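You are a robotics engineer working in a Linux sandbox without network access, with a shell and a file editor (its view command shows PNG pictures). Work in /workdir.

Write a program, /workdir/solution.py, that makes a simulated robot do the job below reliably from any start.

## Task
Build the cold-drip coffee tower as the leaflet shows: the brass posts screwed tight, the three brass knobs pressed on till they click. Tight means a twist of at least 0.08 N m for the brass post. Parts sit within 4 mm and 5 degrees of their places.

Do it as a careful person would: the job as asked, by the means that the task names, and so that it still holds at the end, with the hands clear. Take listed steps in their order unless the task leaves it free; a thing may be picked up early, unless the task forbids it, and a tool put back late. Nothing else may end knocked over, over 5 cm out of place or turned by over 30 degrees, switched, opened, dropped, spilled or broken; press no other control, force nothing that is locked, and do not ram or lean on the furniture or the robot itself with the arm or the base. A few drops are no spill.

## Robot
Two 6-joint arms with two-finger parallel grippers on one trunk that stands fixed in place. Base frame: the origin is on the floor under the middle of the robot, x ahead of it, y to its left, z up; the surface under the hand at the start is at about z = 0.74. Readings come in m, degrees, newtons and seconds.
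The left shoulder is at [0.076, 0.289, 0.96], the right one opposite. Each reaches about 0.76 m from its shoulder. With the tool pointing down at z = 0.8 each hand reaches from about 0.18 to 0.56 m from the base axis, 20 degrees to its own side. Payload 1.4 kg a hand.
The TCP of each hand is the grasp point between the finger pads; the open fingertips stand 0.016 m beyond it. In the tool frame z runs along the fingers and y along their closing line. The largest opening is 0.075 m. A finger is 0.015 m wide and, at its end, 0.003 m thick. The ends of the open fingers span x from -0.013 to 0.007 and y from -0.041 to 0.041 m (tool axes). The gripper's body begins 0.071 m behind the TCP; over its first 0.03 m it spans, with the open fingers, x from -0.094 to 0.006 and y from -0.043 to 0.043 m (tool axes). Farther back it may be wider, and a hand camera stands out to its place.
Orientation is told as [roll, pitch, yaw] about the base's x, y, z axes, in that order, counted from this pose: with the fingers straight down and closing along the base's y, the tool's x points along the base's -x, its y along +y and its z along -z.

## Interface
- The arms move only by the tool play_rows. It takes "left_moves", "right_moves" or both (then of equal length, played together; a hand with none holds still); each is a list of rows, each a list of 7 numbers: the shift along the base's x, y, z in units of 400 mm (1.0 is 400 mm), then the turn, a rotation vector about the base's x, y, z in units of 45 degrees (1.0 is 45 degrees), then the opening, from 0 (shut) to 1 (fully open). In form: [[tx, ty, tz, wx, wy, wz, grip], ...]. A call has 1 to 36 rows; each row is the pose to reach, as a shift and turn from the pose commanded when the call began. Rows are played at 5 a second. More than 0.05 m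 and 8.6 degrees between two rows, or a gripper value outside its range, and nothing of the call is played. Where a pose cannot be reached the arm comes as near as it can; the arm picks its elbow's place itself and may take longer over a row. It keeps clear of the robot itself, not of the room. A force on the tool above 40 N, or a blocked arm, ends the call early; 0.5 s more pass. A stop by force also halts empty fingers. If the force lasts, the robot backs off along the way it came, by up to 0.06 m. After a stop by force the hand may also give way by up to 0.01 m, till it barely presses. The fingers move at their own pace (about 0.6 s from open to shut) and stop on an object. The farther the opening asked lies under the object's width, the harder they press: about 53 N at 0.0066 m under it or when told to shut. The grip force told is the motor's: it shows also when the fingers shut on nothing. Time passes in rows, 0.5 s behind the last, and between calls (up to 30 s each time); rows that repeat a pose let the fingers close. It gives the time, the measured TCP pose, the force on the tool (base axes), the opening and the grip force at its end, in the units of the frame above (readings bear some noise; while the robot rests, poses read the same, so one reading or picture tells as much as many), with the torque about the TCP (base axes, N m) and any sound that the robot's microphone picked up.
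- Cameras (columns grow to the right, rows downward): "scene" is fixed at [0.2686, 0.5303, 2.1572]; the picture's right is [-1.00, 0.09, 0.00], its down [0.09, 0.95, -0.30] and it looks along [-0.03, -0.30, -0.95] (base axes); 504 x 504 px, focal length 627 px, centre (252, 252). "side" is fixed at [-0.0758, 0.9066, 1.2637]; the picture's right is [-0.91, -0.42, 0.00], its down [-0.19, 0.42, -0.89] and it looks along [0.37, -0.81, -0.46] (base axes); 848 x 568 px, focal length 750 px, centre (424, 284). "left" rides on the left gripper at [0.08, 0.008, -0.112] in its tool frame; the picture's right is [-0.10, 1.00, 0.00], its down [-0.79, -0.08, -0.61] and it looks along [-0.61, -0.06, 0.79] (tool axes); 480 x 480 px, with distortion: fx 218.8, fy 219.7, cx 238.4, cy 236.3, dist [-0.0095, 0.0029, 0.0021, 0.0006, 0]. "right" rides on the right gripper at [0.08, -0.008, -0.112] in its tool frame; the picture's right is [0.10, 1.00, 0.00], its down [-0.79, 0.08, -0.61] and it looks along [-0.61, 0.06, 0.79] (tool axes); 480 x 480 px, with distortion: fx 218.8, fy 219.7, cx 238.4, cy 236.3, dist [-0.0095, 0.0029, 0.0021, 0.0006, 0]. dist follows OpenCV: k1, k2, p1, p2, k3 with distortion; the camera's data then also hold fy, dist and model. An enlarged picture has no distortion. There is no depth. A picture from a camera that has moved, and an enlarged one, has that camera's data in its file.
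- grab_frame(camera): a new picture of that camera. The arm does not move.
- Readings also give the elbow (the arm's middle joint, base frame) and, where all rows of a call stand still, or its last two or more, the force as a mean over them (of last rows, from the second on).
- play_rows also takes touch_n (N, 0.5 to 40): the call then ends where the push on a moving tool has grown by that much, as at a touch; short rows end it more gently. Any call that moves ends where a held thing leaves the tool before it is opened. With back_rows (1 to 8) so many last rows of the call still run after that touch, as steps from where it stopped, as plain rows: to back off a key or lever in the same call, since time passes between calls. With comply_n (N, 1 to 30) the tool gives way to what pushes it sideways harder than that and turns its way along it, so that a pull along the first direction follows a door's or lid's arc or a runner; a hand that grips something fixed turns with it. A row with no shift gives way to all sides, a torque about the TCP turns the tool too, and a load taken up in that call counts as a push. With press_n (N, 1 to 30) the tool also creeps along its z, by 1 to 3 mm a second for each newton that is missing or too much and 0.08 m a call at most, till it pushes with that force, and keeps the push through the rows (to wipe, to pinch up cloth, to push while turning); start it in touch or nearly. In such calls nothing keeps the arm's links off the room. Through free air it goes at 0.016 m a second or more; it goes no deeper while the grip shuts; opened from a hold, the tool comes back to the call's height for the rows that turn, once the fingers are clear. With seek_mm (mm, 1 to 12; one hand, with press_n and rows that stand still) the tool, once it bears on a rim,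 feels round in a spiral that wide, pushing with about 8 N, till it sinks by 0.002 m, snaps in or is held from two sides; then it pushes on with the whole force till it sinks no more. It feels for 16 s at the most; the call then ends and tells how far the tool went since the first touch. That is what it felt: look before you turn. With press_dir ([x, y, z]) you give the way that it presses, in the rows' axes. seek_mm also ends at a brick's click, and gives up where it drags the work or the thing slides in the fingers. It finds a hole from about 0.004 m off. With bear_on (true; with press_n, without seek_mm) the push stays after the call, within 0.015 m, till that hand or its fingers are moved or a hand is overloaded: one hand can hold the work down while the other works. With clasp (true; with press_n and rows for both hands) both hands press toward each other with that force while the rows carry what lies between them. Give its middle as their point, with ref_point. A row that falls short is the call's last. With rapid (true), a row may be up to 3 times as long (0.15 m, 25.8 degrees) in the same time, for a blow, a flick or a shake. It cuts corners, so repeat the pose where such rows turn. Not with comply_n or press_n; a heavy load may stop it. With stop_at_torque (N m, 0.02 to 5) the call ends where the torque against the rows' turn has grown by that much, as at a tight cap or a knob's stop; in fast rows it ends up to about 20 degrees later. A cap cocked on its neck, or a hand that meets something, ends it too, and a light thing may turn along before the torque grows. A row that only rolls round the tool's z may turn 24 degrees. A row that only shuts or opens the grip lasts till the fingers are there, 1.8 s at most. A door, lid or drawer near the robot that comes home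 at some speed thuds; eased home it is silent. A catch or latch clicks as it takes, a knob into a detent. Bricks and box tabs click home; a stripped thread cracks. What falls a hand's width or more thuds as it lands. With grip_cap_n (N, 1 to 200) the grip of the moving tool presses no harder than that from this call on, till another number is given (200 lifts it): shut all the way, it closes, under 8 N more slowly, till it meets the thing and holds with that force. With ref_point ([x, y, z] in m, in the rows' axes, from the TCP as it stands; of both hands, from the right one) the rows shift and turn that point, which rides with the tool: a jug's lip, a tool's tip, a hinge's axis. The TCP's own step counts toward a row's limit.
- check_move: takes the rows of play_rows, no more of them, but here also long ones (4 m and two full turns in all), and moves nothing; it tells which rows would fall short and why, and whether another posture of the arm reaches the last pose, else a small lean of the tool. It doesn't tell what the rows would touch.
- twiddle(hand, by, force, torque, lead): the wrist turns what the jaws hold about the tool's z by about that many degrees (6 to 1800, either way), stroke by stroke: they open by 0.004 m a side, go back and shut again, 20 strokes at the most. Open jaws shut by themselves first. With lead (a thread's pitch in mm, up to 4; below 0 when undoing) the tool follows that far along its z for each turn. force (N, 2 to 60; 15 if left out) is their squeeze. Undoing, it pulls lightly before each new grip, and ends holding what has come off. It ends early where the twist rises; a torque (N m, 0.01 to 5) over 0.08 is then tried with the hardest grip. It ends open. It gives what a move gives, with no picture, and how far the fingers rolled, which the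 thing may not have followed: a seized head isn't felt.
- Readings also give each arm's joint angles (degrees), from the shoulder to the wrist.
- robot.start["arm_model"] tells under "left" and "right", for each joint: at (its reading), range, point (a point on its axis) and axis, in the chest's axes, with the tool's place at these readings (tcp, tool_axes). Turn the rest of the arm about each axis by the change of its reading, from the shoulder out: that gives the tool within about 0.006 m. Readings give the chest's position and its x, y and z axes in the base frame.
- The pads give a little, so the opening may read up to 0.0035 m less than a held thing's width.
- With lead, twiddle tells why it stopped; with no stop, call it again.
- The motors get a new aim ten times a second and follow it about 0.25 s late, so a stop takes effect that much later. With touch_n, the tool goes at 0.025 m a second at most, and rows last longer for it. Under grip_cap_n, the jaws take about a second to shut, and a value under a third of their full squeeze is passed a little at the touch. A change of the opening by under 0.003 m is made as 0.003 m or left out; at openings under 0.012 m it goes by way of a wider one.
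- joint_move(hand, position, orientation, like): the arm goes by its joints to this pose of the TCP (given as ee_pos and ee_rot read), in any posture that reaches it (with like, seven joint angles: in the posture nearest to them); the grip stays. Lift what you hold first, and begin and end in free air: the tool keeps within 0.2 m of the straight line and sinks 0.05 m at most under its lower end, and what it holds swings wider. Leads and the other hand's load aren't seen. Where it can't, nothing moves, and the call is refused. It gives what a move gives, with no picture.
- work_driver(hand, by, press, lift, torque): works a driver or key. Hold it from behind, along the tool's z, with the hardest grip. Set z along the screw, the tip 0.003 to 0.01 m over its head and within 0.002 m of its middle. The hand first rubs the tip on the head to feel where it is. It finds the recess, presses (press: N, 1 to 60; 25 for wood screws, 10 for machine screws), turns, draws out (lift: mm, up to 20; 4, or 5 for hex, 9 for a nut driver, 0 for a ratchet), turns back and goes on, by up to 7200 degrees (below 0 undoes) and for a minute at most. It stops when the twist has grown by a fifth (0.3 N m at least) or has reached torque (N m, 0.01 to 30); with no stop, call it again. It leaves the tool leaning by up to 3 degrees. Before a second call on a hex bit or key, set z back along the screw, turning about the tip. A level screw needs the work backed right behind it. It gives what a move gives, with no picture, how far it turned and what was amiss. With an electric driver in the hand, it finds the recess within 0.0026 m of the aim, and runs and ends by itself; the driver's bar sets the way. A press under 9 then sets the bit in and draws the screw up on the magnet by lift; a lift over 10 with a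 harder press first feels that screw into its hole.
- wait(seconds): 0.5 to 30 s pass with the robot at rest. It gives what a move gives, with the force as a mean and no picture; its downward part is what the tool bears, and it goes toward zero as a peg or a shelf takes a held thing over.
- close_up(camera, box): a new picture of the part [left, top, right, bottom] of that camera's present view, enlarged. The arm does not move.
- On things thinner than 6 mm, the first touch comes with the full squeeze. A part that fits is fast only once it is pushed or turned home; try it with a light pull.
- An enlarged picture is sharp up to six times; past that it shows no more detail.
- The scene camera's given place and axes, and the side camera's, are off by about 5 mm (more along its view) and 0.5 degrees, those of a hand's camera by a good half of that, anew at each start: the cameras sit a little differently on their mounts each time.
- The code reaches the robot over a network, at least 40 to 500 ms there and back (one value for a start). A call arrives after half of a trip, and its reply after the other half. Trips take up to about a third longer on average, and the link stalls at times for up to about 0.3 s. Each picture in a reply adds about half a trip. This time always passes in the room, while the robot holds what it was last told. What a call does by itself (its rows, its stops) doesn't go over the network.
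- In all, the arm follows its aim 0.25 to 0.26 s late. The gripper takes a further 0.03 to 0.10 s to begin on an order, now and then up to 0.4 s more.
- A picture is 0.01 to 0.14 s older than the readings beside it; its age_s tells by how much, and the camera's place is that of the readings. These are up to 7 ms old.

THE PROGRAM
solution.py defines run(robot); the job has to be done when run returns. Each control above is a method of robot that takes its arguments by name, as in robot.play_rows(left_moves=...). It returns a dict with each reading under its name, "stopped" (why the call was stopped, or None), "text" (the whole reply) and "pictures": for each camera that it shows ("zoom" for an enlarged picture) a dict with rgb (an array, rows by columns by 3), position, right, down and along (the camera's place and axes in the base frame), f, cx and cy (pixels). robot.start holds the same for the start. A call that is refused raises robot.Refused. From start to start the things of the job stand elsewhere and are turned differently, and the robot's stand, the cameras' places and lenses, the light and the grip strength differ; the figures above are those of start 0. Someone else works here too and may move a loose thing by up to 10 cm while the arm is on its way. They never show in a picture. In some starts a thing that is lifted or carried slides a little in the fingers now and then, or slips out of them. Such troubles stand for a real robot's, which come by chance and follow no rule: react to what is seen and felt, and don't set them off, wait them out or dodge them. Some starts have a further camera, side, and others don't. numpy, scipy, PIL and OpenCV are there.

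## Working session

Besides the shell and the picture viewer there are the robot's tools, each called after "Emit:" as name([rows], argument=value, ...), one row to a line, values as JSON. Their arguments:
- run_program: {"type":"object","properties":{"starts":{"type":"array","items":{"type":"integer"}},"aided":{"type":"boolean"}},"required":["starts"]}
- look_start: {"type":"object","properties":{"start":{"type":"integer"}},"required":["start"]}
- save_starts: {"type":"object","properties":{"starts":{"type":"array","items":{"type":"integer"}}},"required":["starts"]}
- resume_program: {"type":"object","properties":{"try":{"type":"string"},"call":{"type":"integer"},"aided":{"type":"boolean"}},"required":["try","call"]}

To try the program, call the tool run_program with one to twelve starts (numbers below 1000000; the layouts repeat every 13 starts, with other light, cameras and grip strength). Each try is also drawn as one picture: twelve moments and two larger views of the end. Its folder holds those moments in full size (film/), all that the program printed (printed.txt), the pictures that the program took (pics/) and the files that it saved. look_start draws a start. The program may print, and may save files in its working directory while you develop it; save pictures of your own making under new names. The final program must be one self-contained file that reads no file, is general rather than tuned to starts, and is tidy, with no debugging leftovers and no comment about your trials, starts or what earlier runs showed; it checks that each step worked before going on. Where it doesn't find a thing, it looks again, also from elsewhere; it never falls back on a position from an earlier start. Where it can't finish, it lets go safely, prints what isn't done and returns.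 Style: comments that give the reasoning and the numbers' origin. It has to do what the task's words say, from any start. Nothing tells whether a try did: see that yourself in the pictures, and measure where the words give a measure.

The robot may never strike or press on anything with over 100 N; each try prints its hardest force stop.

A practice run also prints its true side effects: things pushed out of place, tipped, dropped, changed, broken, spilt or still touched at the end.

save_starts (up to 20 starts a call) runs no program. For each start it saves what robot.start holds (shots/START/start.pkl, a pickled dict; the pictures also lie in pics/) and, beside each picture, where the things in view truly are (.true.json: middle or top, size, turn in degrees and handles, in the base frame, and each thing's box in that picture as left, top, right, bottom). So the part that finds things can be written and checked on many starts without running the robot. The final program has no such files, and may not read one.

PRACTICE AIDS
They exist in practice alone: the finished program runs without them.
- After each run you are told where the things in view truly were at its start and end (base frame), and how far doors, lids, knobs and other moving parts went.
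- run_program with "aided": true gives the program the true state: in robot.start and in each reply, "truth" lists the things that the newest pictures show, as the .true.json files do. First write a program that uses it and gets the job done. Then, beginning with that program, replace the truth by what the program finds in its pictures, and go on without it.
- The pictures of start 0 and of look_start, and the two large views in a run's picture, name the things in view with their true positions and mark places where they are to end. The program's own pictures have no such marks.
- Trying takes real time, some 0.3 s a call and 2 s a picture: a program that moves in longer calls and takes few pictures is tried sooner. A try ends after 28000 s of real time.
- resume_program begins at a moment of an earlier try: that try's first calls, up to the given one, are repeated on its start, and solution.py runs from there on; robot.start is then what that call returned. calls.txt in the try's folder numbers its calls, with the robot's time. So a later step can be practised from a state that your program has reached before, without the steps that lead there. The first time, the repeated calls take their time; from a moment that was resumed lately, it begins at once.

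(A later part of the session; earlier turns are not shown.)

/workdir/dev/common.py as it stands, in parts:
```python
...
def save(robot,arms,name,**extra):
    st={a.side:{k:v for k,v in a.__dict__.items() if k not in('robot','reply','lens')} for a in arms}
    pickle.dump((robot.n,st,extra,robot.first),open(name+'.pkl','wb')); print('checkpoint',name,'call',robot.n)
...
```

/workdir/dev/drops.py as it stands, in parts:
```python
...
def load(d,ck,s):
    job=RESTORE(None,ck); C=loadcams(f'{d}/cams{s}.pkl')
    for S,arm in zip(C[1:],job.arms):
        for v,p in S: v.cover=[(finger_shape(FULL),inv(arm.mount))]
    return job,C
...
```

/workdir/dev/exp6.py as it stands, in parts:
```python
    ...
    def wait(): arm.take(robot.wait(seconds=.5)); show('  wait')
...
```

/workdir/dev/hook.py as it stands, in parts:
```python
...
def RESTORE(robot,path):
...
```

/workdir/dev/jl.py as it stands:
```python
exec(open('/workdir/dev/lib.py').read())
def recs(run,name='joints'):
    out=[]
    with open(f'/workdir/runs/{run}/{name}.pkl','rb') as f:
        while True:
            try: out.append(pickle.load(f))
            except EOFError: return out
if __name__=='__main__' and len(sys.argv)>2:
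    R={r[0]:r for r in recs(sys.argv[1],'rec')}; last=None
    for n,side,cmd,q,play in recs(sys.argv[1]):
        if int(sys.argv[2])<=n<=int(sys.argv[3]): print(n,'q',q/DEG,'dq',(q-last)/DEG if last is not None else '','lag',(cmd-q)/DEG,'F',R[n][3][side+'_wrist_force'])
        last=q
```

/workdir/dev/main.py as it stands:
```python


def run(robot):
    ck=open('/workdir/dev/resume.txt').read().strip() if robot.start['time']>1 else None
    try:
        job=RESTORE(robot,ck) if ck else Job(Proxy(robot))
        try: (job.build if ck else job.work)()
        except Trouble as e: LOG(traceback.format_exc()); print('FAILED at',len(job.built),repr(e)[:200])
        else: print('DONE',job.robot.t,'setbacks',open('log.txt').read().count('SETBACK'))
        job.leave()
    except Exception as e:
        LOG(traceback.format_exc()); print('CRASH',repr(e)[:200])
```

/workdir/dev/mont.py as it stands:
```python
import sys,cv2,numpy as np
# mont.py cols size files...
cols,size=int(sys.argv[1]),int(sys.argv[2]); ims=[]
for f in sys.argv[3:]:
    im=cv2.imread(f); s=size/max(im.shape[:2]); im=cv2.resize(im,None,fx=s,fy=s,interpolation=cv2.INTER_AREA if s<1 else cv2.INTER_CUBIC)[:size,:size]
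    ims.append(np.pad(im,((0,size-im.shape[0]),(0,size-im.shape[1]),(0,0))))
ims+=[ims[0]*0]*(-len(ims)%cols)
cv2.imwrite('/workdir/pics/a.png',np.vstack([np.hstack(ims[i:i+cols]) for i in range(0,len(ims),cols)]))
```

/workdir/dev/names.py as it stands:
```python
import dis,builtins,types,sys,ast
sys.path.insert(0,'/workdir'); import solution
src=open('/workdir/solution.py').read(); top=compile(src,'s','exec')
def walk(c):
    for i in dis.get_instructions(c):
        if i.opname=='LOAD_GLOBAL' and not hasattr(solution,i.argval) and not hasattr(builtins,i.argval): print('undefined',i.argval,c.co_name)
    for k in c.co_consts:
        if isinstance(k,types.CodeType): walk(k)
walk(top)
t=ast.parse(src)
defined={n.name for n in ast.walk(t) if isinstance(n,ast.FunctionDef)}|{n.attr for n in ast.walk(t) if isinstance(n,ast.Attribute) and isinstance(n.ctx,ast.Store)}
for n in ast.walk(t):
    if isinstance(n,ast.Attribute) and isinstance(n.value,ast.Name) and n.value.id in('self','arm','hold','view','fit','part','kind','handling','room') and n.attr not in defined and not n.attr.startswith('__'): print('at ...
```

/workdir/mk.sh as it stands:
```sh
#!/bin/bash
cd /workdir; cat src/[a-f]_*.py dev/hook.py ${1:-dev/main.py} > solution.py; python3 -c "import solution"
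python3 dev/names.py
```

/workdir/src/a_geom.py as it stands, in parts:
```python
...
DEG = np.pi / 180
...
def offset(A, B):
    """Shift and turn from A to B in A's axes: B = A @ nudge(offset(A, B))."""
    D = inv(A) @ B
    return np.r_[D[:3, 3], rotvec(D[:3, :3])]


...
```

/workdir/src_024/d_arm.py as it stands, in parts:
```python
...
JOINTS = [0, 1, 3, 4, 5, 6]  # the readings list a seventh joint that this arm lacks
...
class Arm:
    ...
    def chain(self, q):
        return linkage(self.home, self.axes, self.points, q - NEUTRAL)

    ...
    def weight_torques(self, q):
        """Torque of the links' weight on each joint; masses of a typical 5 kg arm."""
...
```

```bash
cd /workdir; f=runs/027_start67/out.txt; grep '^CM' $f | cut -d' ' -f4- | sort | uniq -c | sort -rn | cut -c1-420 | head -8; grep '^PR' $f | python3 -c "
import sys,re
for l in sys.stdin:
    print(l[:45], re.findall(r'left_joint angles: [^\]]*\]',l), re.findall(r'left joints allow[^\]]*\]',l), l[l.index(chr(34) if chr(34) in l[:60] else chr(39)):][:200])"
```

```text
     67 'every row is in reach'
      1 'left hand would fall short: row 21 (row 21: joint 4 at its end (1 is at the shoulder); short by 0.004 m and 343.0 degrees; another posture of the arm reaches the last pose)'
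      1 "left hand would fall short: row 9, 27 (row 9: the arm can't take that pose from this posture; short by 0.083 m and 275.0 degrees; another posture of the arm reaches the last pose)"
      1 "left hand would fall short: row 9, 22 (row 9: the arm can't take that pose from this posture; short by 0.088 m and 293.0 degrees; another posture of the arm reaches the last pose)"
      1 "left hand would fall short: row 9, 10 (row 9: the arm can't take that pose from this posture; short by 0.089 m and 305.0 degrees; another posture of the arm reaches the last pose)"
      1 "left hand would fall short: row 9 (row 9: the arm can't take that pose from this posture; short by 0.093 m and 298.0 degrees; another posture of the arm reaches the last pose)"
      1 "left hand would fall short: row 9 (row 9: the arm can't take that pose from this posture; short by 0.092 m and 307.0 degrees; another posture of the arm reaches the last pose)"
      1 "left hand would fall short: row 9 (row 9: the arm can't take that pose from this posture; short by 0.09 m and 316.0 degrees; another posture of the arm reaches the last pose)"
PR [ 10.   30.   46.   70.   62.8 -71.6] "tim ['left_joint angles: [10.1, 29.6, 0.0, 46.3, 69.3, 62.9, -71.5]'] ["left joints allow a turn about the tool's z of: [40.0, -30.0]"] "time: 23.1\nleft_ee_pos: [0.545, 0.1742, 1.1013]\nleft_ee_rot: [30.0, -32.4, -99.2]\nleft_wrist_force: [5.3, -1.1, 3.6]\nleft_moment: [0.02, -0.01, -0.04]\nleft_width: 0.0749\nleft_grip_force: 0.1\nl
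PR [ 10.   30.   46.   76.   62.8 -71.6] "tim ['left_joint angles: [10.1, 29.7, 0.0, 46.2, 75.2, 62.8, -71.5]'] ["left joints allow a turn about the tool's z of: [40.0, -30.0]"] "time: 24.7\nleft_ee_pos: [0.5238, 0.1778, 1.0896]\nleft_ee_rot: [23.1, -32.2, -95.5]\nleft_wrist_force: [5.3, -0.5, 4.1]\nleft_moment: [-0.02, 0.0, -0.01]\nleft_width: 0.0749\nleft_grip_force: 0.1\nl
PR [ 10.   30.   46.   82.   62.8 -71.6] "tim ['left_joint angles: [10.0, 29.8, 0.0, 46.2, 81.4, 62.7, -71.5]'] ["left joints allow a turn about the tool's z of: [40.0, -20.0]"] "time: 26.4\nleft_ee_pos: [0.5008, 0.1826, 1.0787]\nleft_ee_rot: [15.7, -31.5, -91.6]\nleft_wrist_force: [5.5, -0.5, 3.8]\nleft_moment: [-0.02, -0.04, 0.0]\nleft_width: 0.0749\nleft_grip_force: 0.1\nl
PR [ 10.   30.   46.   87.   62.8 -71.6] "tim ['left_joint angles: [10.0, 29.9, 0.0, 45.7, 83.4, 62.7, -71.6]'] ["left joints allow a turn about the tool's z of: [40.0, 0.0]"] "time: 28.2\nleft_ee_pos: [0.4935, 0.184, 1.078]\nleft_ee_rot: [13.8, -31.3, -90.6]\nleft_wrist_force: [-1.4, -0.3, -2.0]\nleft_moment: [-0.08, -0.34, 0.01]\nleft_width: 0.0749\nleft_grip_force: 0.0\n
PR [ 10.   30.   46.   60.   62.8 -71.6] "tim ['left_joint angles: [10.1, 29.9, 0.0, 46.2, 60.7, 62.9, -71.6]'] ["left joints allow a turn about the tool's z of: [40.0, -30.0]"] "time: 29.9\nleft_ee_pos: [0.5753, 0.1695, 1.1206]\nleft_ee_rot: [40.0, -32.1, -104.5]\nleft_wrist_force: [-5.5, 0.6, -3.5]\nleft_moment: [0.0, -0.03, 0.0]\nleft_width: 0.0749\nleft_grip_force: 0.1\nl
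```

```bash
cd /workdir; cat > dev/m_rep.py <<'EOF'


def run(robot):
    R={}; f=open('/workdir/runs/026_start67/rec.pkl','rb'); out=open('out.txt','w')
    while True:
        try: r=pickle.load(f); R[r[0]]=r
        except EOFError: break
    for n in (317,None,321,322):
        r=robot.play_rows(**R[n][2]) if n else robot.wait(seconds=1)
        print(n,[l for l in r['text'].split('\n') if not l.startswith(('right','chest'))],file=out)
        if n==317:
            for c in ('scene','left'): robot.grab_frame(camera=c)
EOF
./mk.sh dev/m_rep.py
```

```text
attr? fit any 1082
```

Emit:
resume_program(try="026_start67", call=316)

```text
start 67: the program ran to its end; ended at 534 s after 6 calls; force stops 1, the hardest at 40 N; side effects: none; picture: runs/028_start67/film.png
truly, at the start (base frame, m): tower base middle [0.434, -0.037, 0.754], turned 67.0 degrees; black post middle [0.346, 0.254, 0.799], turned -115.0 degrees; black post middle [0.324, 0.207, 0.799], turned -115.0 degrees; black post middle [0.302, 0.16, 0.799], turned -115.0 degrees; dark shelf middle [0.549, 0.176, 0.745], turned 171.0 degrees; pale shelf middle [0.534, 0.347, 0.745], turned 148.0 degrees; glass carafe middle [0.34, -0.352, 0.774], turned 107.0 degrees; grounds cup middle [0.477, -0.201, 0.764], turned -159.0 degrees; drip screen middle [0.344, -0.197, 0.75], turned 87.0 degrees; blue water tank middle [0.574, -0.249, 0.779], turned -180.0 degrees; tank lid middle [0.512, -0.378, 0.755], turned 84.0 degrees; brass post middle [0.397, 0.23, 0.81], turned -115.0 degrees; brass knob middle [0.582, -0.065, 0.75], turned -3.0 degrees; brass post middle [0.375, 0.183, 0.81], turned -115.0 degrees; brass knob middle [0.294, -0.086, 0.75], turned 71.0 degrees;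 brass post middle [0.352, 0.136, 0.81], turned -115.0 degrees
truly, at the end (base frame, m): tower base middle [0.433, -0.027, 0.754], turned 54.0 degrees; black post middle [0.346, 0.254, 0.799], turned -116.0 degrees; black post middle [0.324, 0.207, 0.799], turned -116.0 degrees; black post middle [0.302, 0.16, 0.799], turned -116.0 degrees; dark shelf middle [0.549, 0.176, 0.745], turned 171.0 degrees; pale shelf middle [0.534, 0.347, 0.745], turned 148.0 degrees; glass carafe middle [0.34, -0.352, 0.774], turned 107.0 degrees; grounds cup middle [0.477, -0.201, 0.764], turned -159.0 degrees; drip screen middle [0.344, -0.197, 0.75], turned 87.0 degrees; blue water tank middle [0.574, -0.249, 0.779], turned -180.0 degrees; tank lid middle [0.512, -0.378, 0.755], turned 84.0 degrees; brass post middle [0.397, 0.23, 0.81], turned -116.0 degrees; brass knob middle [0.582, -0.065, 0.75], turned -3.0 degrees; brass post middle [0.375, 0.183, 0.81], turned -116.0 degrees; brass knob middle [0.294, -0.086, 0.75], turned 71.0 degrees; brass post middle [0.5, -0.011, 0.814], turned -152.0 degrees
```

```bash
cd /workdir; cut -c1-1100 runs/028_start67/out.txt; ls runs/028_start67/pics | tail -6
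```

```text
317 ['time: 524.9', 'left_ee_pos: [0.5079, -0.0268, 0.9137]', 'left_ee_rot: [9.0, -30.4, -110.3]', 'left_wrist_force: [-9.1, 4.7, -2.8]', 'left_moment: [-0.23, -0.38, -0.03]', 'left_width: 0.0298', 'left_grip_force: 0.0', 'left_joint angles: [32.1, 62.6, 0.0, 25.7, 75.0, 62.8, -71.7]', 'left_elbow: [0.2749, 0.1652, 1.081]', "left joints allow a turn about the tool's z of: [40.0, 0.0]"]
None ['time: 527.2', 'left_ee_pos: [0.5132, -0.0305, 0.9095]', 'left_ee_rot: [10.0, -30.5, -110.8]', 'left_wrist_force: [-8.1, 4.0, -3.6]', 'left_mean force: [-8.94, 4.85, -2.96]', 'left_moment: [-0.36, -0.54, -0.04]', 'left_width: 0.0298', 'left_grip_force: 0.1', 'left_joint angles: [32.1, 63.7, 0.0, 24.8, 74.0, 62.8, -71.7]', 'left_elbow: [0.2769, 0.163, 1.0769]']
321 ['time: 528.6', 'left_ee_pos: [0.5107, -0.0288, 0.869]', 'left_ee_rot: [5.7, -29.8, -108.6]', 'left_wrist_force: [8.7, -3.9, -0.7]', 'left_moment: [0.01, -0.02, -0.02]', 'left_width: 0.0298', 'left_grip_force: 0.1', 'left_joint angles: [32.1, 67.8, 0.0, 25.2, 73.1, 62.8, -71.6]', 'left_elbow: [0.2839, 0.1589, 1.0598]', "left joints allow a turn about the tool's z of: [40.0, 0.0]", 'stops so far: 1, the hardest at 40 N', 'stopped in row 4 (left hand): the force on the tool passed its limit at 40 N (the readings are from after the stop); the commanded pose is now the measured one']
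322 ['time: 534.0', 'left_ee_pos: [0.4548, 0.3824, 0.942]', 'left_ee_rot: [-1.6, -19.2, -29.4]', 'left_wrist_force: [6.7, 1.2, 2.0]', 'left_moment: [-0.03, 0.04, -0.04]', 'left_width: 0.0298', 'left_grip_force: 0.0', 'left_joint angles: [-13.5, 24.1, 0.0, 83.2, 59.5, 75.8, -41.5]', 'left_elbow: [0.1839, 0.33, 1.2009]', "left joints allow a turn about the tool's z of: [70.0, -170.0]", 'stops so far: 1, the hardest at 40 N']
359_scene.json
359_scene.png
360_left.json
360_left.png
```

```bash
cd /workdir; ls runs/028_start67/film | tr '\n' ' '; python3 dev/mont.py 2 700 runs/028_start67/pics/359_scene.png runs/028_start67/pics/360_left.png
```

```text
00_0s.png 01_34s.png 02_61s.png 03_87s.png 04_114s.png 05_143s.png 06_176s.png 07_255s.png 08_317s.png 09_371s.png 10_459s.png 11_534s.png 
```

View /workdir/pics/a.png

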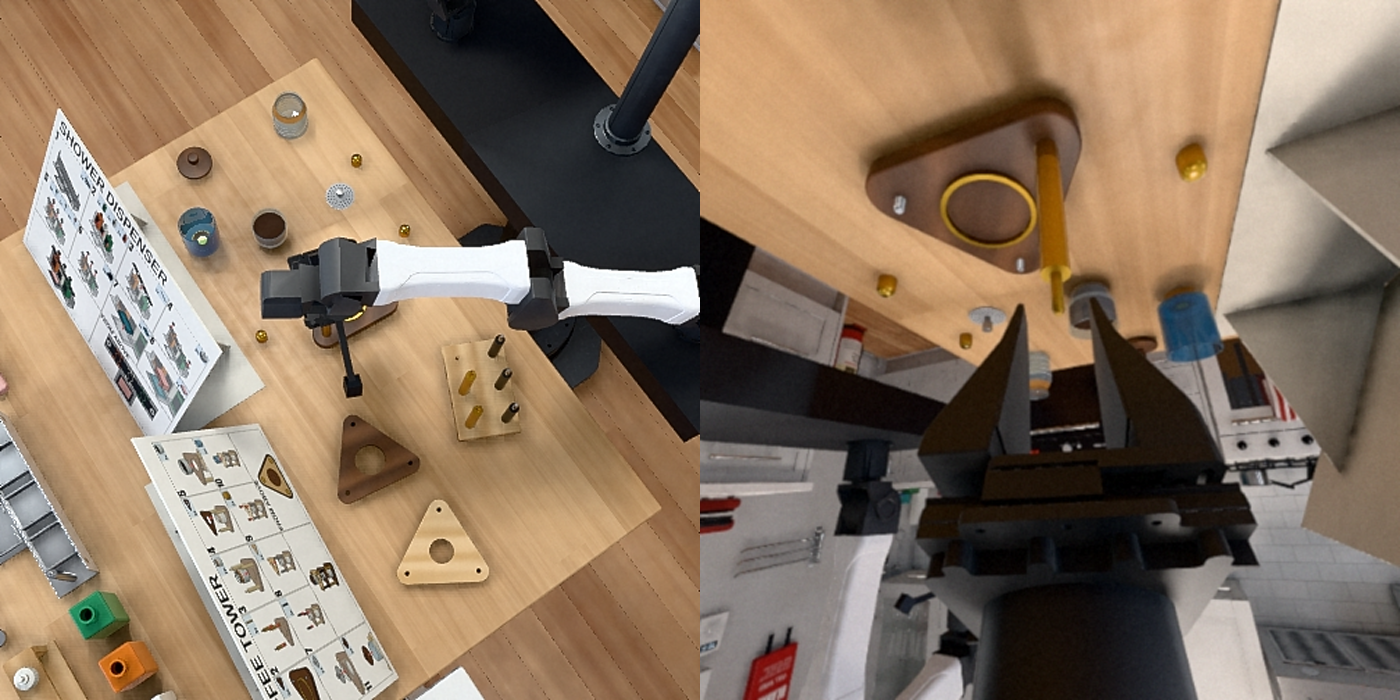

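```bash
cd /workdir; cat > dev/an61.py <<'EOF'
exec(open('/workdir/dev/jl.py').read().split("if __name__")[0])
A=[];B=[]
for d in sorted(_g.glob('/workdir/runs/026*')):
    run=os.path.basename(d); J=recs(run); L=open(d+'/log.txt').read().split('\n'); job=RESTORE(None,_g.glob(d+'/ck01*')[0])
    tr={int(l[1:].split()[0]) for l in L if '] travel' in l}; prev={}
    for i,(n,side,cmd,q,play) in enumerate(J):
        if run=='026_start67' and n>323: break
        arm=job.arms[side=='right']; o=norm(offset(arm.chain(q)[0],arm.chain(cmd)[0]).reshape(2,3),axis=1)*(1e3,1/DEG)
        if n-1 in tr:
            if abs(cmd-q).max()<9*DEG: A.append((*o,n,int(run[-2:])))
            if side in prev and prev[side][2]<9*DEG: B.append((*prev[side][:2],n,int(run[-2:])))
        prev[side]=(*o,abs(cmd-q).max())
for X in map(np.array,(A,B)): print(len(X)); print(np.percentile(X[:,:2],[50,90,99],axis=0).T); print(X[np.argsort(-X[:,1])[:6]].round(1).tolist()); print(X[np.argsort(-X[:,0])[:6]].round(1).tolist())
EOF
python3 dev/an61.py; grep -E '^\[(6[4-9][0-9]|7[0-9][0-9]|8[0-2][0-9]) ' runs/026_start75/log.txt | grep -v '\] found [^c]' | cut -c1-170 | tail -42
```

```text
853
[[ 4.45  7.46 11.05]
 [ 0.74  1.21  1.88]]
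[[11.3, 2.3, 580.0, 73.0], [11.8, 2.3, 531.0, 75.0], [13.7, 2.2, 546.0, 76.0], [9.0, 2.1, 976.0, 68.0], [11.1, 2.1, 636.0, 75.0], [9.2, 1.9, 508.0, 72.0]]
[[13.7, 2.2, 546.0, 76.0], [13.0, 1.2, 167.0, 75.0], [11.8, 2.3, 531.0, 75.0], [11.7, 0.9, 546.0, 66.0], [11.5, 0.8, 732.0, 66.0], [11.3, 2.3, 580.0, 73.0]]
890
[[ 4.72 13.42 19.7 ]
 [ 0.88  1.53  2.16]]
[[29.6, 7.3, 1016.0, 70.0], [23.4, 2.6, 976.0, 68.0], [23.2, 2.5, 580.0, 73.0], [23.8, 2.4, 505.0, 66.0], [22.8, 2.4, 620.0, 70.0], [25.2, 2.4, 570.0, 68.0]]
[[29.6, 7.3, 1016.0, 70.0], [25.2, 2.4, 570.0, 68.0], [23.8, 2.4, 505.0, 66.0], [23.4, 2.6, 976.0, 68.0], [23.2, 2.5, 580.0, 73.0], [22.8, 2.4, 620.0, 70.0]]
[686 979]   lifted F [ 0.1  0.1 -3.1] M [-0.01 -0.03  0.01] w 20.8 g 51
[688 980]   held dark shelf 0.72 [-0.33 -0.44 -1.33  0.69  1.94  1.18] w 20.8
[688 980] travel left [471.1   78.72 909.31] gap 30.0 slack 59.948689543883326
[689 983] !! STOPPED stopped in row 5 (left hand): the held thing left the tool; the commanded pose is now the 
[690 984] !! SETBACK Lost('the left hand has lost what it held')
[691 985] travel left [ 94.83 496.86 990.  ] gap 30.0 slack 6.7122222088277494
[700 992] travel left [ 295.23  147.87 1000.  ] gap 30.0 slack 5.8247612146111365
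[714 999] travel left [ 339.91  310.23 1100.  ] gap 30.0 slack 10.943449781755895
[729 1004] travel left [ 229.05   76.62 1100.  ] gap 30.0 slack 10.808486317515888
[735 1009] travel left [ 94.83 496.86 990.  ] gap 30.0 slack 6.7122222088277494
[736 1016] travel right [ 295.23 -148.07 1020.  ] gap 30.0 slack 5.612540988593084
[751 1023] travel right [ 339.91 -310.43 1100.  ] gap 30.0 slack 14.060817081046757
[765 1028] travel right [ 229.05  -76.82 1100.  ] gap 30.0 slack 13.965402458392452
[769 1034] travel right [  94.83 -497.06  990.  ] gap 30.0 slack 10.436302658698049
[770 1040] found cup [604.79  79.65 764.  ] lean 0 yaw 0 [(0.87, True)]
[770 1040] PICK dark shelf left cost 0.50 tilt 30 [646.56 236.3  740.  ] lean 0 
[770 1040] travel left [623.57 210.61 784.56] gap 30.0 slack 18.34764154731788
[773 1066] locate dark shelf 0.78 [-2.54 -3.77 -2.44  0.22 -0.07 -0.04] []
[783 1074]   gripped F [-1.  -1.2  0.9] M [ 0.01 -0.01  0.02] w 21.6 g 51
[784 1075]   lifted F [-4.7  0.6 -1.8] M [-0.02 -0.04  0.01] w 21.6 g 51
[786 1076]   held dark shelf 0.76 [-0.32  1.03 -0.13  0.22  0.03  1.36] w 21.6
[786 1076] travel left [470.96  79.5  908.56] gap 30.0 slack 47.619990424670874
[789 1084]   held dark shelf 0.78 [-0.36  1.03 -0.16  0.13  0.09  1.27] w 21.6
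[790 1084]   tower 0.74 [-0.41  0.26  0.25 -0.12  0.11 -0.  ]
[794 1086]   held dark shelf 0.78 [-0.33  0.95 -0.19  0.06  0.09  1.32] w 21.6
[795 1086]   tower 0.74 [-0.06  0.2   0.16 -0.16  0.15  0.01] close 0.74 [ 0.06  0.02 -0.04]
[801 1092]   land [-0.88  0.16 22.  ]
[802 1093]    dip [-0.8   0.24 14.46]
[803 1094]    down 0.0 [-0.18 -0.5   5.55] F [ 4.2 -4.  -0.5] M [0.04 0.01 0.01] w 21.6 g 51
[804 1095]    down 0.0 [-0.19 -0.5  -0.95] F [ 0.  -0.3  3.8] M [0.02 0.17 0.02] w 21.6 g 51
[809 1099]   tower 0.71 [-0.01 -0.1   0.42 -0.17  0.14  0.03] close 0.70 [ 0.16  0.06 -0.05]
[809 1099] INSPECT dark shelf 0.77 [ 0.04 -0.49 -0.28  0.14 -0.14  0.02]
[809 1099] ==== checkpoint 06
[809 1099] PICK cup right cost 2.50 tilt 60 [604.79  79.65 740.  ] lean 0 
[809 1099] travel left [ 94.83 496.86 990.  ] gap 30.0 slack 6.7122222088277494
[810 1108] travel right [603.42  71.84 816.72] gap 30.0 slack 7.726957590656783
[814 1120] locate cup 0.43 [ 1.84 -2.8  -3.24  0.02 -0.   -0.  ] []
[825 1129]   settle 7.138861513922109
[825 1129] !! SETBACK Trouble('the fingers do not get round the cup')
[826 1131] PICK cup right cost 2.86 tilt 60 [606.64  76.85 736.76] lean 0 
[826 1131] travel right [605.26  69.04 813.48] gap 30.0 slack 7.081438263087144
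[829 1138] locate cup 0.45 [-1.5   1.83  0.21  0.05  0.03 -0.  ] []
```

```bash
cd /workdir; grep -E '^\[(8[5-9][0-9]) ' runs/026_start74/log.txt | grep -v 'travel' | cut -c1-150 | head -40; echo; grep -E 'knob' runs/026_start65/log.txt | grep -v 'held\|Trouble\|  File\|raise' | cut -c1-150 | head -60
```

```text
[855 1344] locate knob 0.63 [0.12 2.38 0.94 0.01 0.   0.  ] []
[860 1349]   gripped F [0.2 0.4 0.4] M [ 0.03 -0.02 -0.01] w 16.5 g 59
[861 1350]   lifted F [ 0.6  1.8 -4.1] M [ 0.05 -0.02  0.  ] w 16.5 g 59
[863 1352]   held knob 0.63 [-0.09  0.33  0.41  0.21 -0.31  0.  ] w 16.5
[866 1361]   held knob 0.65 [-0.03  0.35  0.36  0.21 -0.14 -0.  ] w 16.5
[867 1361]   tower 0.59 [-1.27  1.37 -1.09 -0.05  0.31  0.2 ]
[871 1365]   held knob 0.62 [0.03 0.37 0.29 0.28 0.13 0.  ] w 16.5
[872 1365]   tower 0.61 [ 1.97 -2.37 -0.03  0.05  0.23 -0.27] close 0.68 [-0.04 -0.1   0.13]
[875 1369]   land [-0.55  0.12  8.  ]
[876 1371]    dip [-0.21  0.32 -0.21]
[877 1372]   push 8 [-1.65 -0.7  -2.22] F [-2.7 -1.1  6.4] M [ 0.04 -0.07 -0.04] w 16.5 g 59
[878 1373]   push 10 [-1.92 -0.49 -2.27] F [5.4 1.9 9.3] M [ 0.01  0.02 -0.03] w 16.5 g 59
[879 1374]   push 13 [-3.03 -0.93 -3.62] F [ 1.1  0.2 10. ] M [ 0.11 -0.04 -0.01] w 16.5 g 60
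[880 1376]   push 15 [-3.62 -1.28 -4.85] F [ 1.9  0.1 13.3] M [0.13 0.   0.06] w 16.5 g 60
[881 1377]   push 10 [-2.49 -0.76 -2.23] F [-5.5 -2.3  5.5] M [ 0.08 -0.09  0.  ] w 16.5 g 60
[882 1378]   push 15 [-3.83 -1.09 -5.23] F [ 3.2  0.6 14. ] M [ 0.13 -0.07  0.06] w 16.5 g 59
[888 1383]   tower 0.60 [-0.78  0.41 -1.39  0.13  0.37 -0.08] close 0.67 [-0.05 -0.32  0.26]
[888 1383] INSPECT knob 0.63 [-0.26 -0.04  1.6   0.13 -0.24 -0.  ]
[888 1383] !! SETBACK Trouble('neither hand can press the knob')
[893 1393]   tower 0.58 [ 0.44 -0.28 -0.31  0.17  0.19 -0.21] close 0.64 [-0.09 -0.28  0.2 ]
[893 1393] INSPECT knob 0.63 [-0.24  0.13  1.45  0.1  -0.07 -0.  ]
[893 1393] !! SETBACK Trouble('neither hand can press the knob')
[898 1401]   tower 0.58 [ 0.42 -0.39 -0.5   0.14  0.21  0.  ] close 0.64 [-0.09 -0.27  0.22]
[898 1401] INSPECT knob 0.64 [-0.2   0.1   1.45  0.07 -0.05 -0.  ]
[898 1401] !! SETBACK Trouble('neither hand can press the knob')

[10 3] found knob [ 349.68 -380.36  750.  ] lean 0 yaw 0 [(0.55, False)]
[10 3] found knob [ 193.27 -195.6   750.  ] lean 0 yaw 0 [(0.5, False)]
[10 3] found knob [335.87  56.37 750.  ] lean 0 yaw 0 [(0.46, False)]
[140 192] found knob [334.81  51.45 750.  ] lean 0 yaw 0 [(1.09, True)]
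[140 192] found knob [ 349.9  -381.03  750.  ] lean 0 yaw 0 [(0.86, True)]
[140 192] found knob [ 194.06 -196.81  750.  ] lean 0 yaw 0 [(0.85, True)]
[140 192] ahead knob 4.6549324493194755 0.9756978234474859
[140 192] PICK knob right cost 2.86 tilt -15 [ 194.06 -196.81  740.  ] lean 0 to lean 0
[143 230] locate knob 0.14 [ 15.3  -12.51   0.18  -0.     0.    -0.  ] []
[143 230] !! SETBACK Lost('the knob is not where it was')
[216 287] found knob [335.9   56.35 750.  ] lean 0 yaw 0 [(0.96, False)]
[216 287] found knob [ 348.14 -381.48  750.  ] lean 0 yaw 0 [(0.83, True)]
[216 287] found knob [ 193.26 -195.61  750.  ] lean 0 yaw 0 [(0.37, False)]
[216 287] ahead knob 5.263486403057688 1.1986606695685726
[216 287] PICK knob right cost 3.08 tilt -15 [ 193.26 -195.61  740.  ] lean 0 to lean 0
[219 325] locate knob 0.13 [ 18.94 -11.11   0.25  -0.     0.     0.  ] []
[219 325] !! SETBACK Lost('the knob is not where it was')
[298 387] found knob [332.88  59.08 750.  ] lean 0 yaw 0 [(1.07, True)]
[298 387] found knob [ 350.91 -379.43  750.  ] lean 0 yaw 0 [(0.86, True)]
[298 387] found knob [ 194.47 -195.23  750.  ] lean 0 yaw 0 [(0.3, True)]
[298 387] ahead knob 4.353638342615421 0.8752251583957853
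[298 387] PICK knob right cost 2.76 tilt -15 [ 194.47 -195.23  740.  ] lean 0 to lean 0
[301 426] locate knob 0.16 [ 20.59 -10.91   0.24   0.     0.     0.  ] []
[301 426] !! SETBACK Lost('the knob is not where it was')
[378 483] found knob [337.2   52.51 750.  ] lean 0 yaw 0 [(1.05, True)]
[378 483] found knob [ 348.59 -381.62  750.  ] lean 0 yaw 0 [(0.83, True)]
[864 1243] found knob [338.25  51.98 750.  ] lean 0 yaw 0 [(1.01, True)]
[864 1243] found knob [ 348.95 -381.1   750.  ] lean 0 yaw 0 [(0.87, True)]
[1077 1584] PICK knob right cost 0.21 tilt 22 [338.25  51.98 740.  ] lean 0 
[1082 1605] locate knob 0.59 [-1.97  3.22  0.96 -0.    0.   -0.  ] []
[1112 1636] INSPECT knob 0.56 [-0.09  0.07  0.17  0.08 -0.12 -0.  ]
[1112 1636] PICK knob right cost 0.38 tilt 30 [ 348.95 -381.1   740.  ] lean 0 
[1115 1646] locate knob 0.56 [-4.49  1.19  0.03 -0.02  0.    0.  ] []
[1144 1676] INSPECT knob 0.53 [-0.06  0.24  0.07 -0.07  0.03 -0.  ]
[1144 1676] !! SETBACK Lost('no knob is to be seen')
[1219 1738] !! SETBACK Lost('no knob is to be seen')
[1294 1816] !! SETBACK Lost('no knob is to be seen')
[1360 1894] found knob [ 271.53 -134.03  748.88] lean 90 yaw 22 [(0.3, True)]
```

```bash
cd /workdir; python3 dev/mont.py 3 480 runs/026_start65/dbg/0143.jpg runs/026_start65/dbg/0219.jpg runs/026_start65/film/11*.png runs/026_start75/dbg/0814.jpg runs/026_start75/dbg/0829.jpg runs/026_start75/film/08*.png; python3 dev/jl.py 026_start75 815 825 | cut -c1-175; grep -E 'found cup|PICK cup|ahead' runs/026_start75/log.txt | cut -c1-120 | head -8
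```

```text
816 q [ 26.09  75.12  38.49  19.59  48.41 -35.3 ] dq [ 34.76  52.89 -36.88 -31.47 -12.28  -9.4 ] lag [ 0.04  0.02 -2.24  0.69  0.22  0.76] F [9.6, 4.3, -2.7]
817 q [ 26.05  74.65  39.18  19.16  48.12 -35.01] dq [-0.04 -0.47  0.69 -0.43 -0.3   0.3 ] lag [ 0.04  0.47 -3.13  1.92 -0.64  0.61] F [9.7, 4.4, -3.9]
818 q [ 25.97  74.5   39.51  18.41  48.2  -34.4 ] dq [-0.08 -0.15  0.32 -0.75  0.09  0.61] lag [ 0.08  0.15 -2.18  0.75 -0.09  0.79] F [3.8, 0.6, -0.9]
819 q [ 25.64  78.88  37.86  17.16  47.3  -35.31] dq [-0.33  4.38 -1.65 -1.25 -0.9  -0.91] lag [-0.16  2.45 -4.77  2.68 -0.72 -0.29] F [-8.5, -3.2, 1.5]
820 q [ 25.65  78.85  37.8   14.97  47.01 -34.61] dq [ 0.   -0.03 -0.06 -2.19 -0.29  0.7 ] lag [-0.    0.03 -1.34  0.53 -0.62  0.34] F [9.3, 4.4, -0.9]
821 q [ 25.74  78.49  39.06  15.16  47.11 -34.31] dq [ 0.1  -0.36  1.26  0.19  0.09  0.3 ] lag [-0.1   0.36 -2.76  1.51 -0.09  0.61] F [-7.6, -4.2, -1.0]
822 q [ 25.73  78.38  39.36  14.17  47.21 -34.21] dq [-0.02 -0.11  0.3  -1.    0.1   0.1 ] lag [ 0.02  0.11 -1.95  1.   -0.1   0.52] F [8.4, 3.2, -2.5]
823 q [ 25.76  78.29  39.55  14.15  47.21 -34.11] dq [ 0.03 -0.09  0.19 -0.02  0.    0.1 ] lag [-0.03  0.09 -1.91  1.42 -0.    0.65] F [12.4, 4.8, -3.2]
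824 q [ 25.73  77.98  40.4   13.91  47.19 -34.  ] dq [-0.03 -0.31  0.85 -0.24 -0.03  0.11] lag [ 0.03  0.31 -2.52  1.62  0.03  0.56] F [12.7, 5.8, -2.8]
825 q [ 25.69  77.97  40.69  13.31  47.19 -33.7 ] dq [-0.04 -0.01  0.3  -0.6   0.    0.3 ] lag [ 0.04  0.01 -1.98  0.6  -0.    0.35] F [-0.2, 0.4, -0.7]
[10 4] found cup [606.23  75.88 764.  ] lean 0 yaw 0 [(0.39, False)]
[137 176] found cup [600.87  81.78 764.  ] lean 0 yaw 0 [(0.9, True)]
[137 176] ahead knob inf inf
[137 176] ahead cup 3.1985478180358093 0.3392715867215558
[622 857] found cup [602.65  70.98 764.  ] lean 0 yaw 0 [(0.87, True)]
[770 1040] found cup [604.79  79.65 764.  ] lean 0 yaw 0 [(0.87, True)]
[809 1099] PICK cup right cost 2.50 tilt 60 [604.79  79.65 740.  ] lean 0 
[826 1131] PICK cup right cost 2.86 tilt 60 [606.64  76.85 736.76] lean 0 
```

View /workdir/pics/a.png

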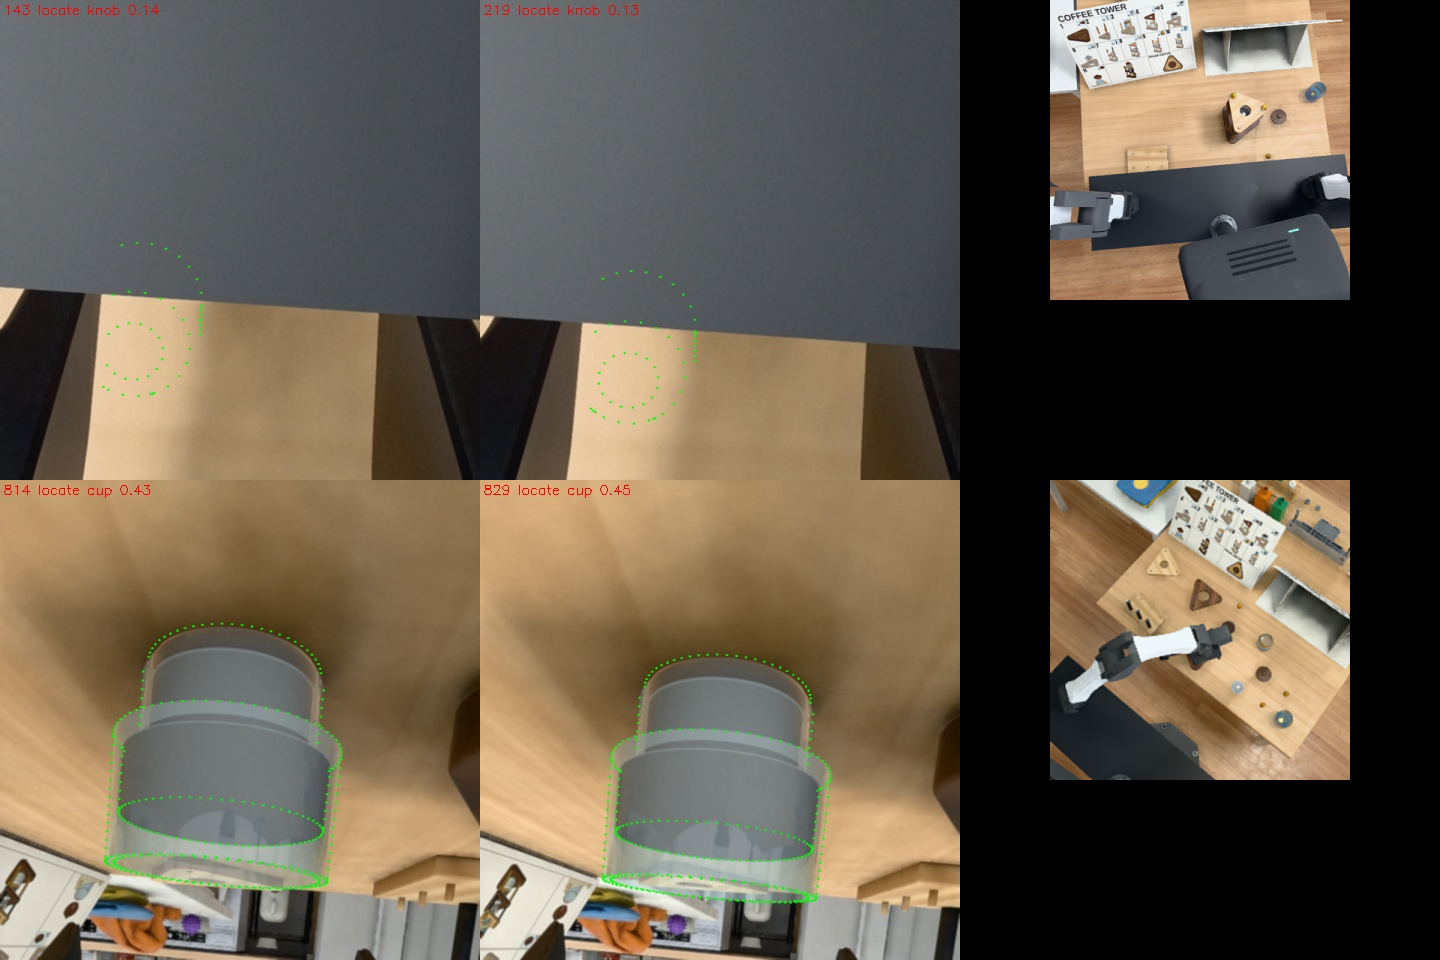

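```bash
cd /workdir; cat > dev/an62.py <<'EOF'
exec(open('/workdir/dev/jl.py').read().split("if __name__")[0])
A=[]
for d in sorted(_g.glob('/workdir/runs/026*')):
    run=os.path.basename(d); J=recs(run); job=RESTORE(None,_g.glob(d+'/ck01*')[0]); R={r[0]:r for r in recs(run,'rec')}; last={}
    for i,(n,side,cmd,q,play) in enumerate(J):
        if run=='026_start67' and n>316: break
        arm=job.arms[side=='right']; r=R.get(n)
        if r and side in last and abs(cmd-q).max()<6*DEG and r[3][side+'_grip_force']<5:
            rq=DEG*np.array(r[3][side+'_joint angles'])[JOINTS]
            A.append(np.r_[q/DEG,(cmd-q)/DEG,(q-last[side])/DEG,arm.weight_torques(q),1e3*norm(arm.chain(rq)[0][:3,3]-r[3][side+'_ee_pos']),int(run[-2:])])
        last[side]=q
A=np.array(A); np.save('/tmp/A.npy',A)
for lo,hi in ((15,30),(30,36),(36,42),(42,50),(50,60),(60,80),(80,140)):
    for a,b in ((-30,55),(55,68),(68,90)):
        m=(A[:,2]>lo)&(A[:,2]<=hi)&(A[:,1]>a)&(A[:,1]<=b); up=m&(A[:,14]>.5); dn=m&(A[:,14]<-.5)
        if up.sum()>1 and dn.sum()>1: print('J3',lo,hi,'J2',a,b,m.sum(),'lag3 up %.2f dn %.2f'%(np.median(A[up,8]),np.median(A[dn,8])),'tau %.1f'%np.median(A[m,20]),'fk err %.1f'%np.median(A[m,24]),sorted(set(A[m,25].astype(int)))[:6])
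EOF
python3 dev/an62.py
```

```text
J3 15 30 J2 55 68 9 lag3 up -1.40 dn 1.04 tau 5.3 fk err 0.4 [67, 68, 75]
J3 30 36 J2 55 68 15 lag3 up -1.05 dn -0.29 tau 5.3 fk err 0.4 [67, 68, 70, 72, 73, 74]
J3 36 42 J2 55 68 16 lag3 up -0.15 dn -0.77 tau 5.4 fk err 0.5 [67, 68, 72, 73, 74, 75]
J3 36 42 J2 68 90 87 lag3 up -2.45 dn -3.47 tau 6.1 fk err 0.5 [70, 75]
J3 42 50 J2 -30 55 34 lag3 up -0.08 dn -0.87 tau 5.6 fk err 0.4 [65, 66, 67, 68, 69, 70]
J3 42 50 J2 55 68 218 lag3 up -0.10 dn -0.34 tau 5.5 fk err 0.4 [66, 67, 68, 69, 70, 71]
J3 42 50 J2 68 90 26 lag3 up -2.82 dn -0.78 tau 6.0 fk err 0.6 [75, 76]
J3 50 60 J2 -30 55 126 lag3 up 0.12 dn -0.69 tau 5.4 fk err 0.5 [65, 66, 67, 68, 69, 70]
J3 50 60 J2 55 68 301 lag3 up -0.72 dn -0.11 tau 5.5 fk err 0.5 [66, 67, 68, 69, 70, 71]
J3 60 80 J2 -30 55 589 lag3 up 0.28 dn -0.47 tau 5.1 fk err 0.4 [65, 66, 67, 68, 69, 70]
J3 60 80 J2 55 68 117 lag3 up 0.29 dn -0.60 tau 5.6 fk err 0.5 [66, 68, 69, 70, 71, 73]
J3 80 140 J2 -30 55 1378 lag3 up 0.41 dn -0.50 tau 5.1 fk err 0.4 [65, 66, 67, 68, 69, 70]
```

```bash
cd /workdir; cat > dev/an63.py <<'EOF'
exec(open('/workdir/dev/jl.py').read().split("if __name__")[0])
for s,sd in ((75,'right'),(70,'right'),(76,'left'),(76,'right')):
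    run=f'026_start{s}'; d='/workdir/runs/'+run; job=RESTORE(None,_g.glob(d+'/ck01*')[0]); R={r[0]:r for r in recs(run,'rec')}; arm=job.arms[sd=='right']; X=[]; k=0
    for n,side,cmd,q,play in recs(run):
        if side!=sd or abs(cmd-q).max()>6*DEG or n not in R or R[n][3][side+'_grip_force']>5: continue
        X.append(np.r_[n,1e3*(arm.chain(cmd)[0]-arm.chain(q)[0])[:3,3],(cmd-q)/DEG])
        if q[1]>66*DEG and k<7 and s!=75: k+=1; print('  ',n,q/DEG,(cmd-q)/DEG)
    X=np.array(X); print(run,sd)
    for c in np.array_split(X,max(1,len(X)//28)): print('   ',int(c[0,0]),int(c[-1,0]),np.median(c[:,1:],axis=0))
EOF
python3 dev/an63.py
```

```text
026_start75 right
    45 766 [ 0.49  0.62  1.68  0.02 -0.01 -0.    0.09 -0.01  0.05]
    770 852 [ 2.4   2.51  9.08  0.04  0.11 -2.16  1.16 -0.08  0.54]
    853 893 [ 2.69  2.77 10.61  0.04  0.2  -2.6   1.49 -0.02  0.5 ]
    894 931 [ 2.66  3.11 11.69  0.06  0.06 -2.88  1.93 -0.    0.34]
026_start70 right
    40 199 [ 0.63  0.81  0.65 -0.02 -0.02 -0.09 -0.05 -0.    0.01]
    200 409 [-0.02  0.05  1.09  0.04 -0.07  0.    0.    0.1  -0.17]
    412 478 [ 1.08  0.14  0.78  0.02 -0.02 -0.01 -0.    0.01 -0.  ]
    479 678 [-0.6   0.4  -0.28  0.01  0.1   0.05 -0.34  0.01  0.02]
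    697 890 [ 0.1   0.72  0.36  0.03  0.01  0.02 -0.15 -0.    0.  ]
    891 1016 [ 0.72  0.25  0.46 -0.01  0.04 -0.02 -0.17 -0.    0.  ]
   899 [54.68 68.34 49.   21.63 93.61  0.3 ] [ 0.07 -1.01 -0.9   0.63  0.55 -0.22]
   900 [54.82 68.42 48.63 21.73 93.59 -0.1 ] [-0.14 -0.08 -0.57 -0.1   0.01 -0.4 ]
   901 [54.55 71.61 48.92 18.61 92.91  0.5 ] [-0.29  0.92  0.32 -0.44 -0.52  0.31]
   902 [54.63 71.71 48.3  19.39 93.29  0.4 ] [-0.08 -0.1  -0.51  0.39  0.77  0.09]
   903 [54.63 71.84 47.31 19.8  93.89  0.5 ] [ 0.   -0.13  0.22 -0.41  0.15 -0.1 ]
   904 [54.75 71.67 47.27 19.68 93.59  0.5 ] [-0.12  0.17  0.92  0.11 -0.45 -0.  ]
   905 [54.76 71.63 48.19 18.81 93.69  0.8 ] [-0.01  0.04  0.66 -0.16 -0.1   0.22]
026_start76 left
    11 192 [ 0.5  -0.38  0.26  0.05 -0.06 -0.03  0.01  0.1   0.  ]
    193 297 [ 0.09  0.    0.71 -0.03 -0.07 -0.05  0.1   0.01  0.  ]
    300 403 [ 0.04 -0.09  1.1  -0.02 -0.06  0.02  0.09 -0.01  0.1 ]
    404 504 [-0.13  0.1   0.13 -0.03 -0.05  0.02  0.04 -0.    0.01]
    505 727 [ 0.11  0.37  0.42 -0.05  0.01 -0.06  0.03  0.03  0.  ]
    728 928 [ 0.29 -0.19  0.32 -0.03  0.03 -0.05  0.11 -0.    0.  ]
026_start76 right
    42 888 [-0.07  0.32  0.04  0.02  0.02  0.04 -0.05  0.    0.  ]
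```

```bash
cd /workdir; python3 - <<'EOF'
exec(open('/workdir/dev/jl.py').read().split("if __name__")[0])
run='026_start75'; d='/workdir/runs/'+run; job=RESTORE(None,_g.glob(d+'/ck01*')[0]); R={r[0]:r for r in recs(run,'rec')}; arm=job.arms[1]
for n,side,cmd,q,play in recs(run):
    if side=='right' and (n in(737,752,766,770,811,812,816,826,827,932,933)): 
        o=arm.chain(cmd)[0]; a=arm.chain(q)[0]; print(n,q/DEG,'lag',(cmd-q)/DEG,'d',1e3*(o-a)[:3,3],len(R[n][2]['right_moves']),R[n][3].get("right joints allow a turn about the tool's z of"),R[n][3]['right_moment'],R[n][3]['right_wrist_force'])
EOF
python3 -c "
import pickle
s=pickle.load(open('/workdir/runs/026_start75/first.pkl','rb')); print([k for k in s if 'right' not in k])"
```

```text
737 [33.03  9.42 84.41 82.09 92.28 -1.1 ] lag [ 0.32  0.96 -1.29  0.72 -0.03  0.36] d [1.01 3.   0.84] 25 [120.0, -120.0] [0.01, 0.0, 0.0] [-2.6, -3.0, -2.6]
752 [-2.07 -7.93 84.49 73.52 92.08 -0.7 ] lag [-0.24 -0.15 -0.71 -0.15 -0.47  0.7 ] d [1.63 0.61 4.67] 10 [120.0, -120.0] [0.02, 0.01, 0.03] [1.0, 0.3, 0.6]
766 [52.93 -8.02 85.18 74.3  91.58 -0.6 ] lag [ 0.3  -0.1   0.1   0.3   0.    0.54] d [-2.52 -0.17 -0.48] 13 [120.0, -120.0] [0.03, -0.02, 0.02] [1.1, 0.7, 0.1]
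770 [-79.11  -4.55 106.25  77.69  93.11   0.2 ] lag [-0.25  0.07  0.63  0.29 -0.43  0.57] d [ 0.07  3.84 -2.38] 29 [120.0, -120.0] [-0.03, -0.02, 0.01] [0.2, -0.5, 1.4]
811 [ -8.67  22.23  75.38  51.06  60.69 -25.9 ] lag [ 35.12  55.3  -42.84 -28.34 -12.88  -8.64] d [  90.02  382.61 -198.39] 26 [150.0, -90.0] [-0.01, 0.1, -0.06] [-3.0, 0.5, -0.1]
816 [ 26.09  75.12  38.49  19.59  48.41 -35.3 ] lag [ 0.04  0.02 -2.24  0.69  0.22  0.76] d [ 5.14  2.83 12.93] 1 [20.0, -80.0] [-0.01, 0.02, 0.01] [9.6, 4.3, -2.7]
826 [ 25.62  70.85  40.51  20.59  47.21 -34.  ] lag [ 0.07 -0.18 -2.84  2.03 -0.02  0.31] d [ 2.9   2.5  16.28] 7 [20.0, -80.0] [0.02, -0.07, -0.03] [-1.1, 0.7, -2.4]
827 [ 25.7   75.97  35.37  21.98  47.41 -35.7 ] lag [ 0.43  2.22 -3.48  0.96  0.18  0.83] d [ 0.44  5.67 -3.99] 21 [10.0, -80.0] [-0.04, 0.02, 0.04] [-7.4, -4.4, 2.1]
932 [-14.79  39.2   62.82  47.92  63.9  -21.4 ] lag [-64.57 -44.74  44.07  30.05  28.78  22.16] d [-485.84 -127.5    40.48] 24 [140.0, -100.0] [-0.03, -0.13, 0.06] [0.5, -0.6, 0.9]
['stopped', 'text', 'time', 'left_ee_pos', 'left_ee_rot', 'left_wrist_force', 'left_moment', 'left_width', 'left_grip_force', 'left_joint angles', 'left_elbow', 'chest position', 'chest axes', 'pictures', 'arm_model']
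```

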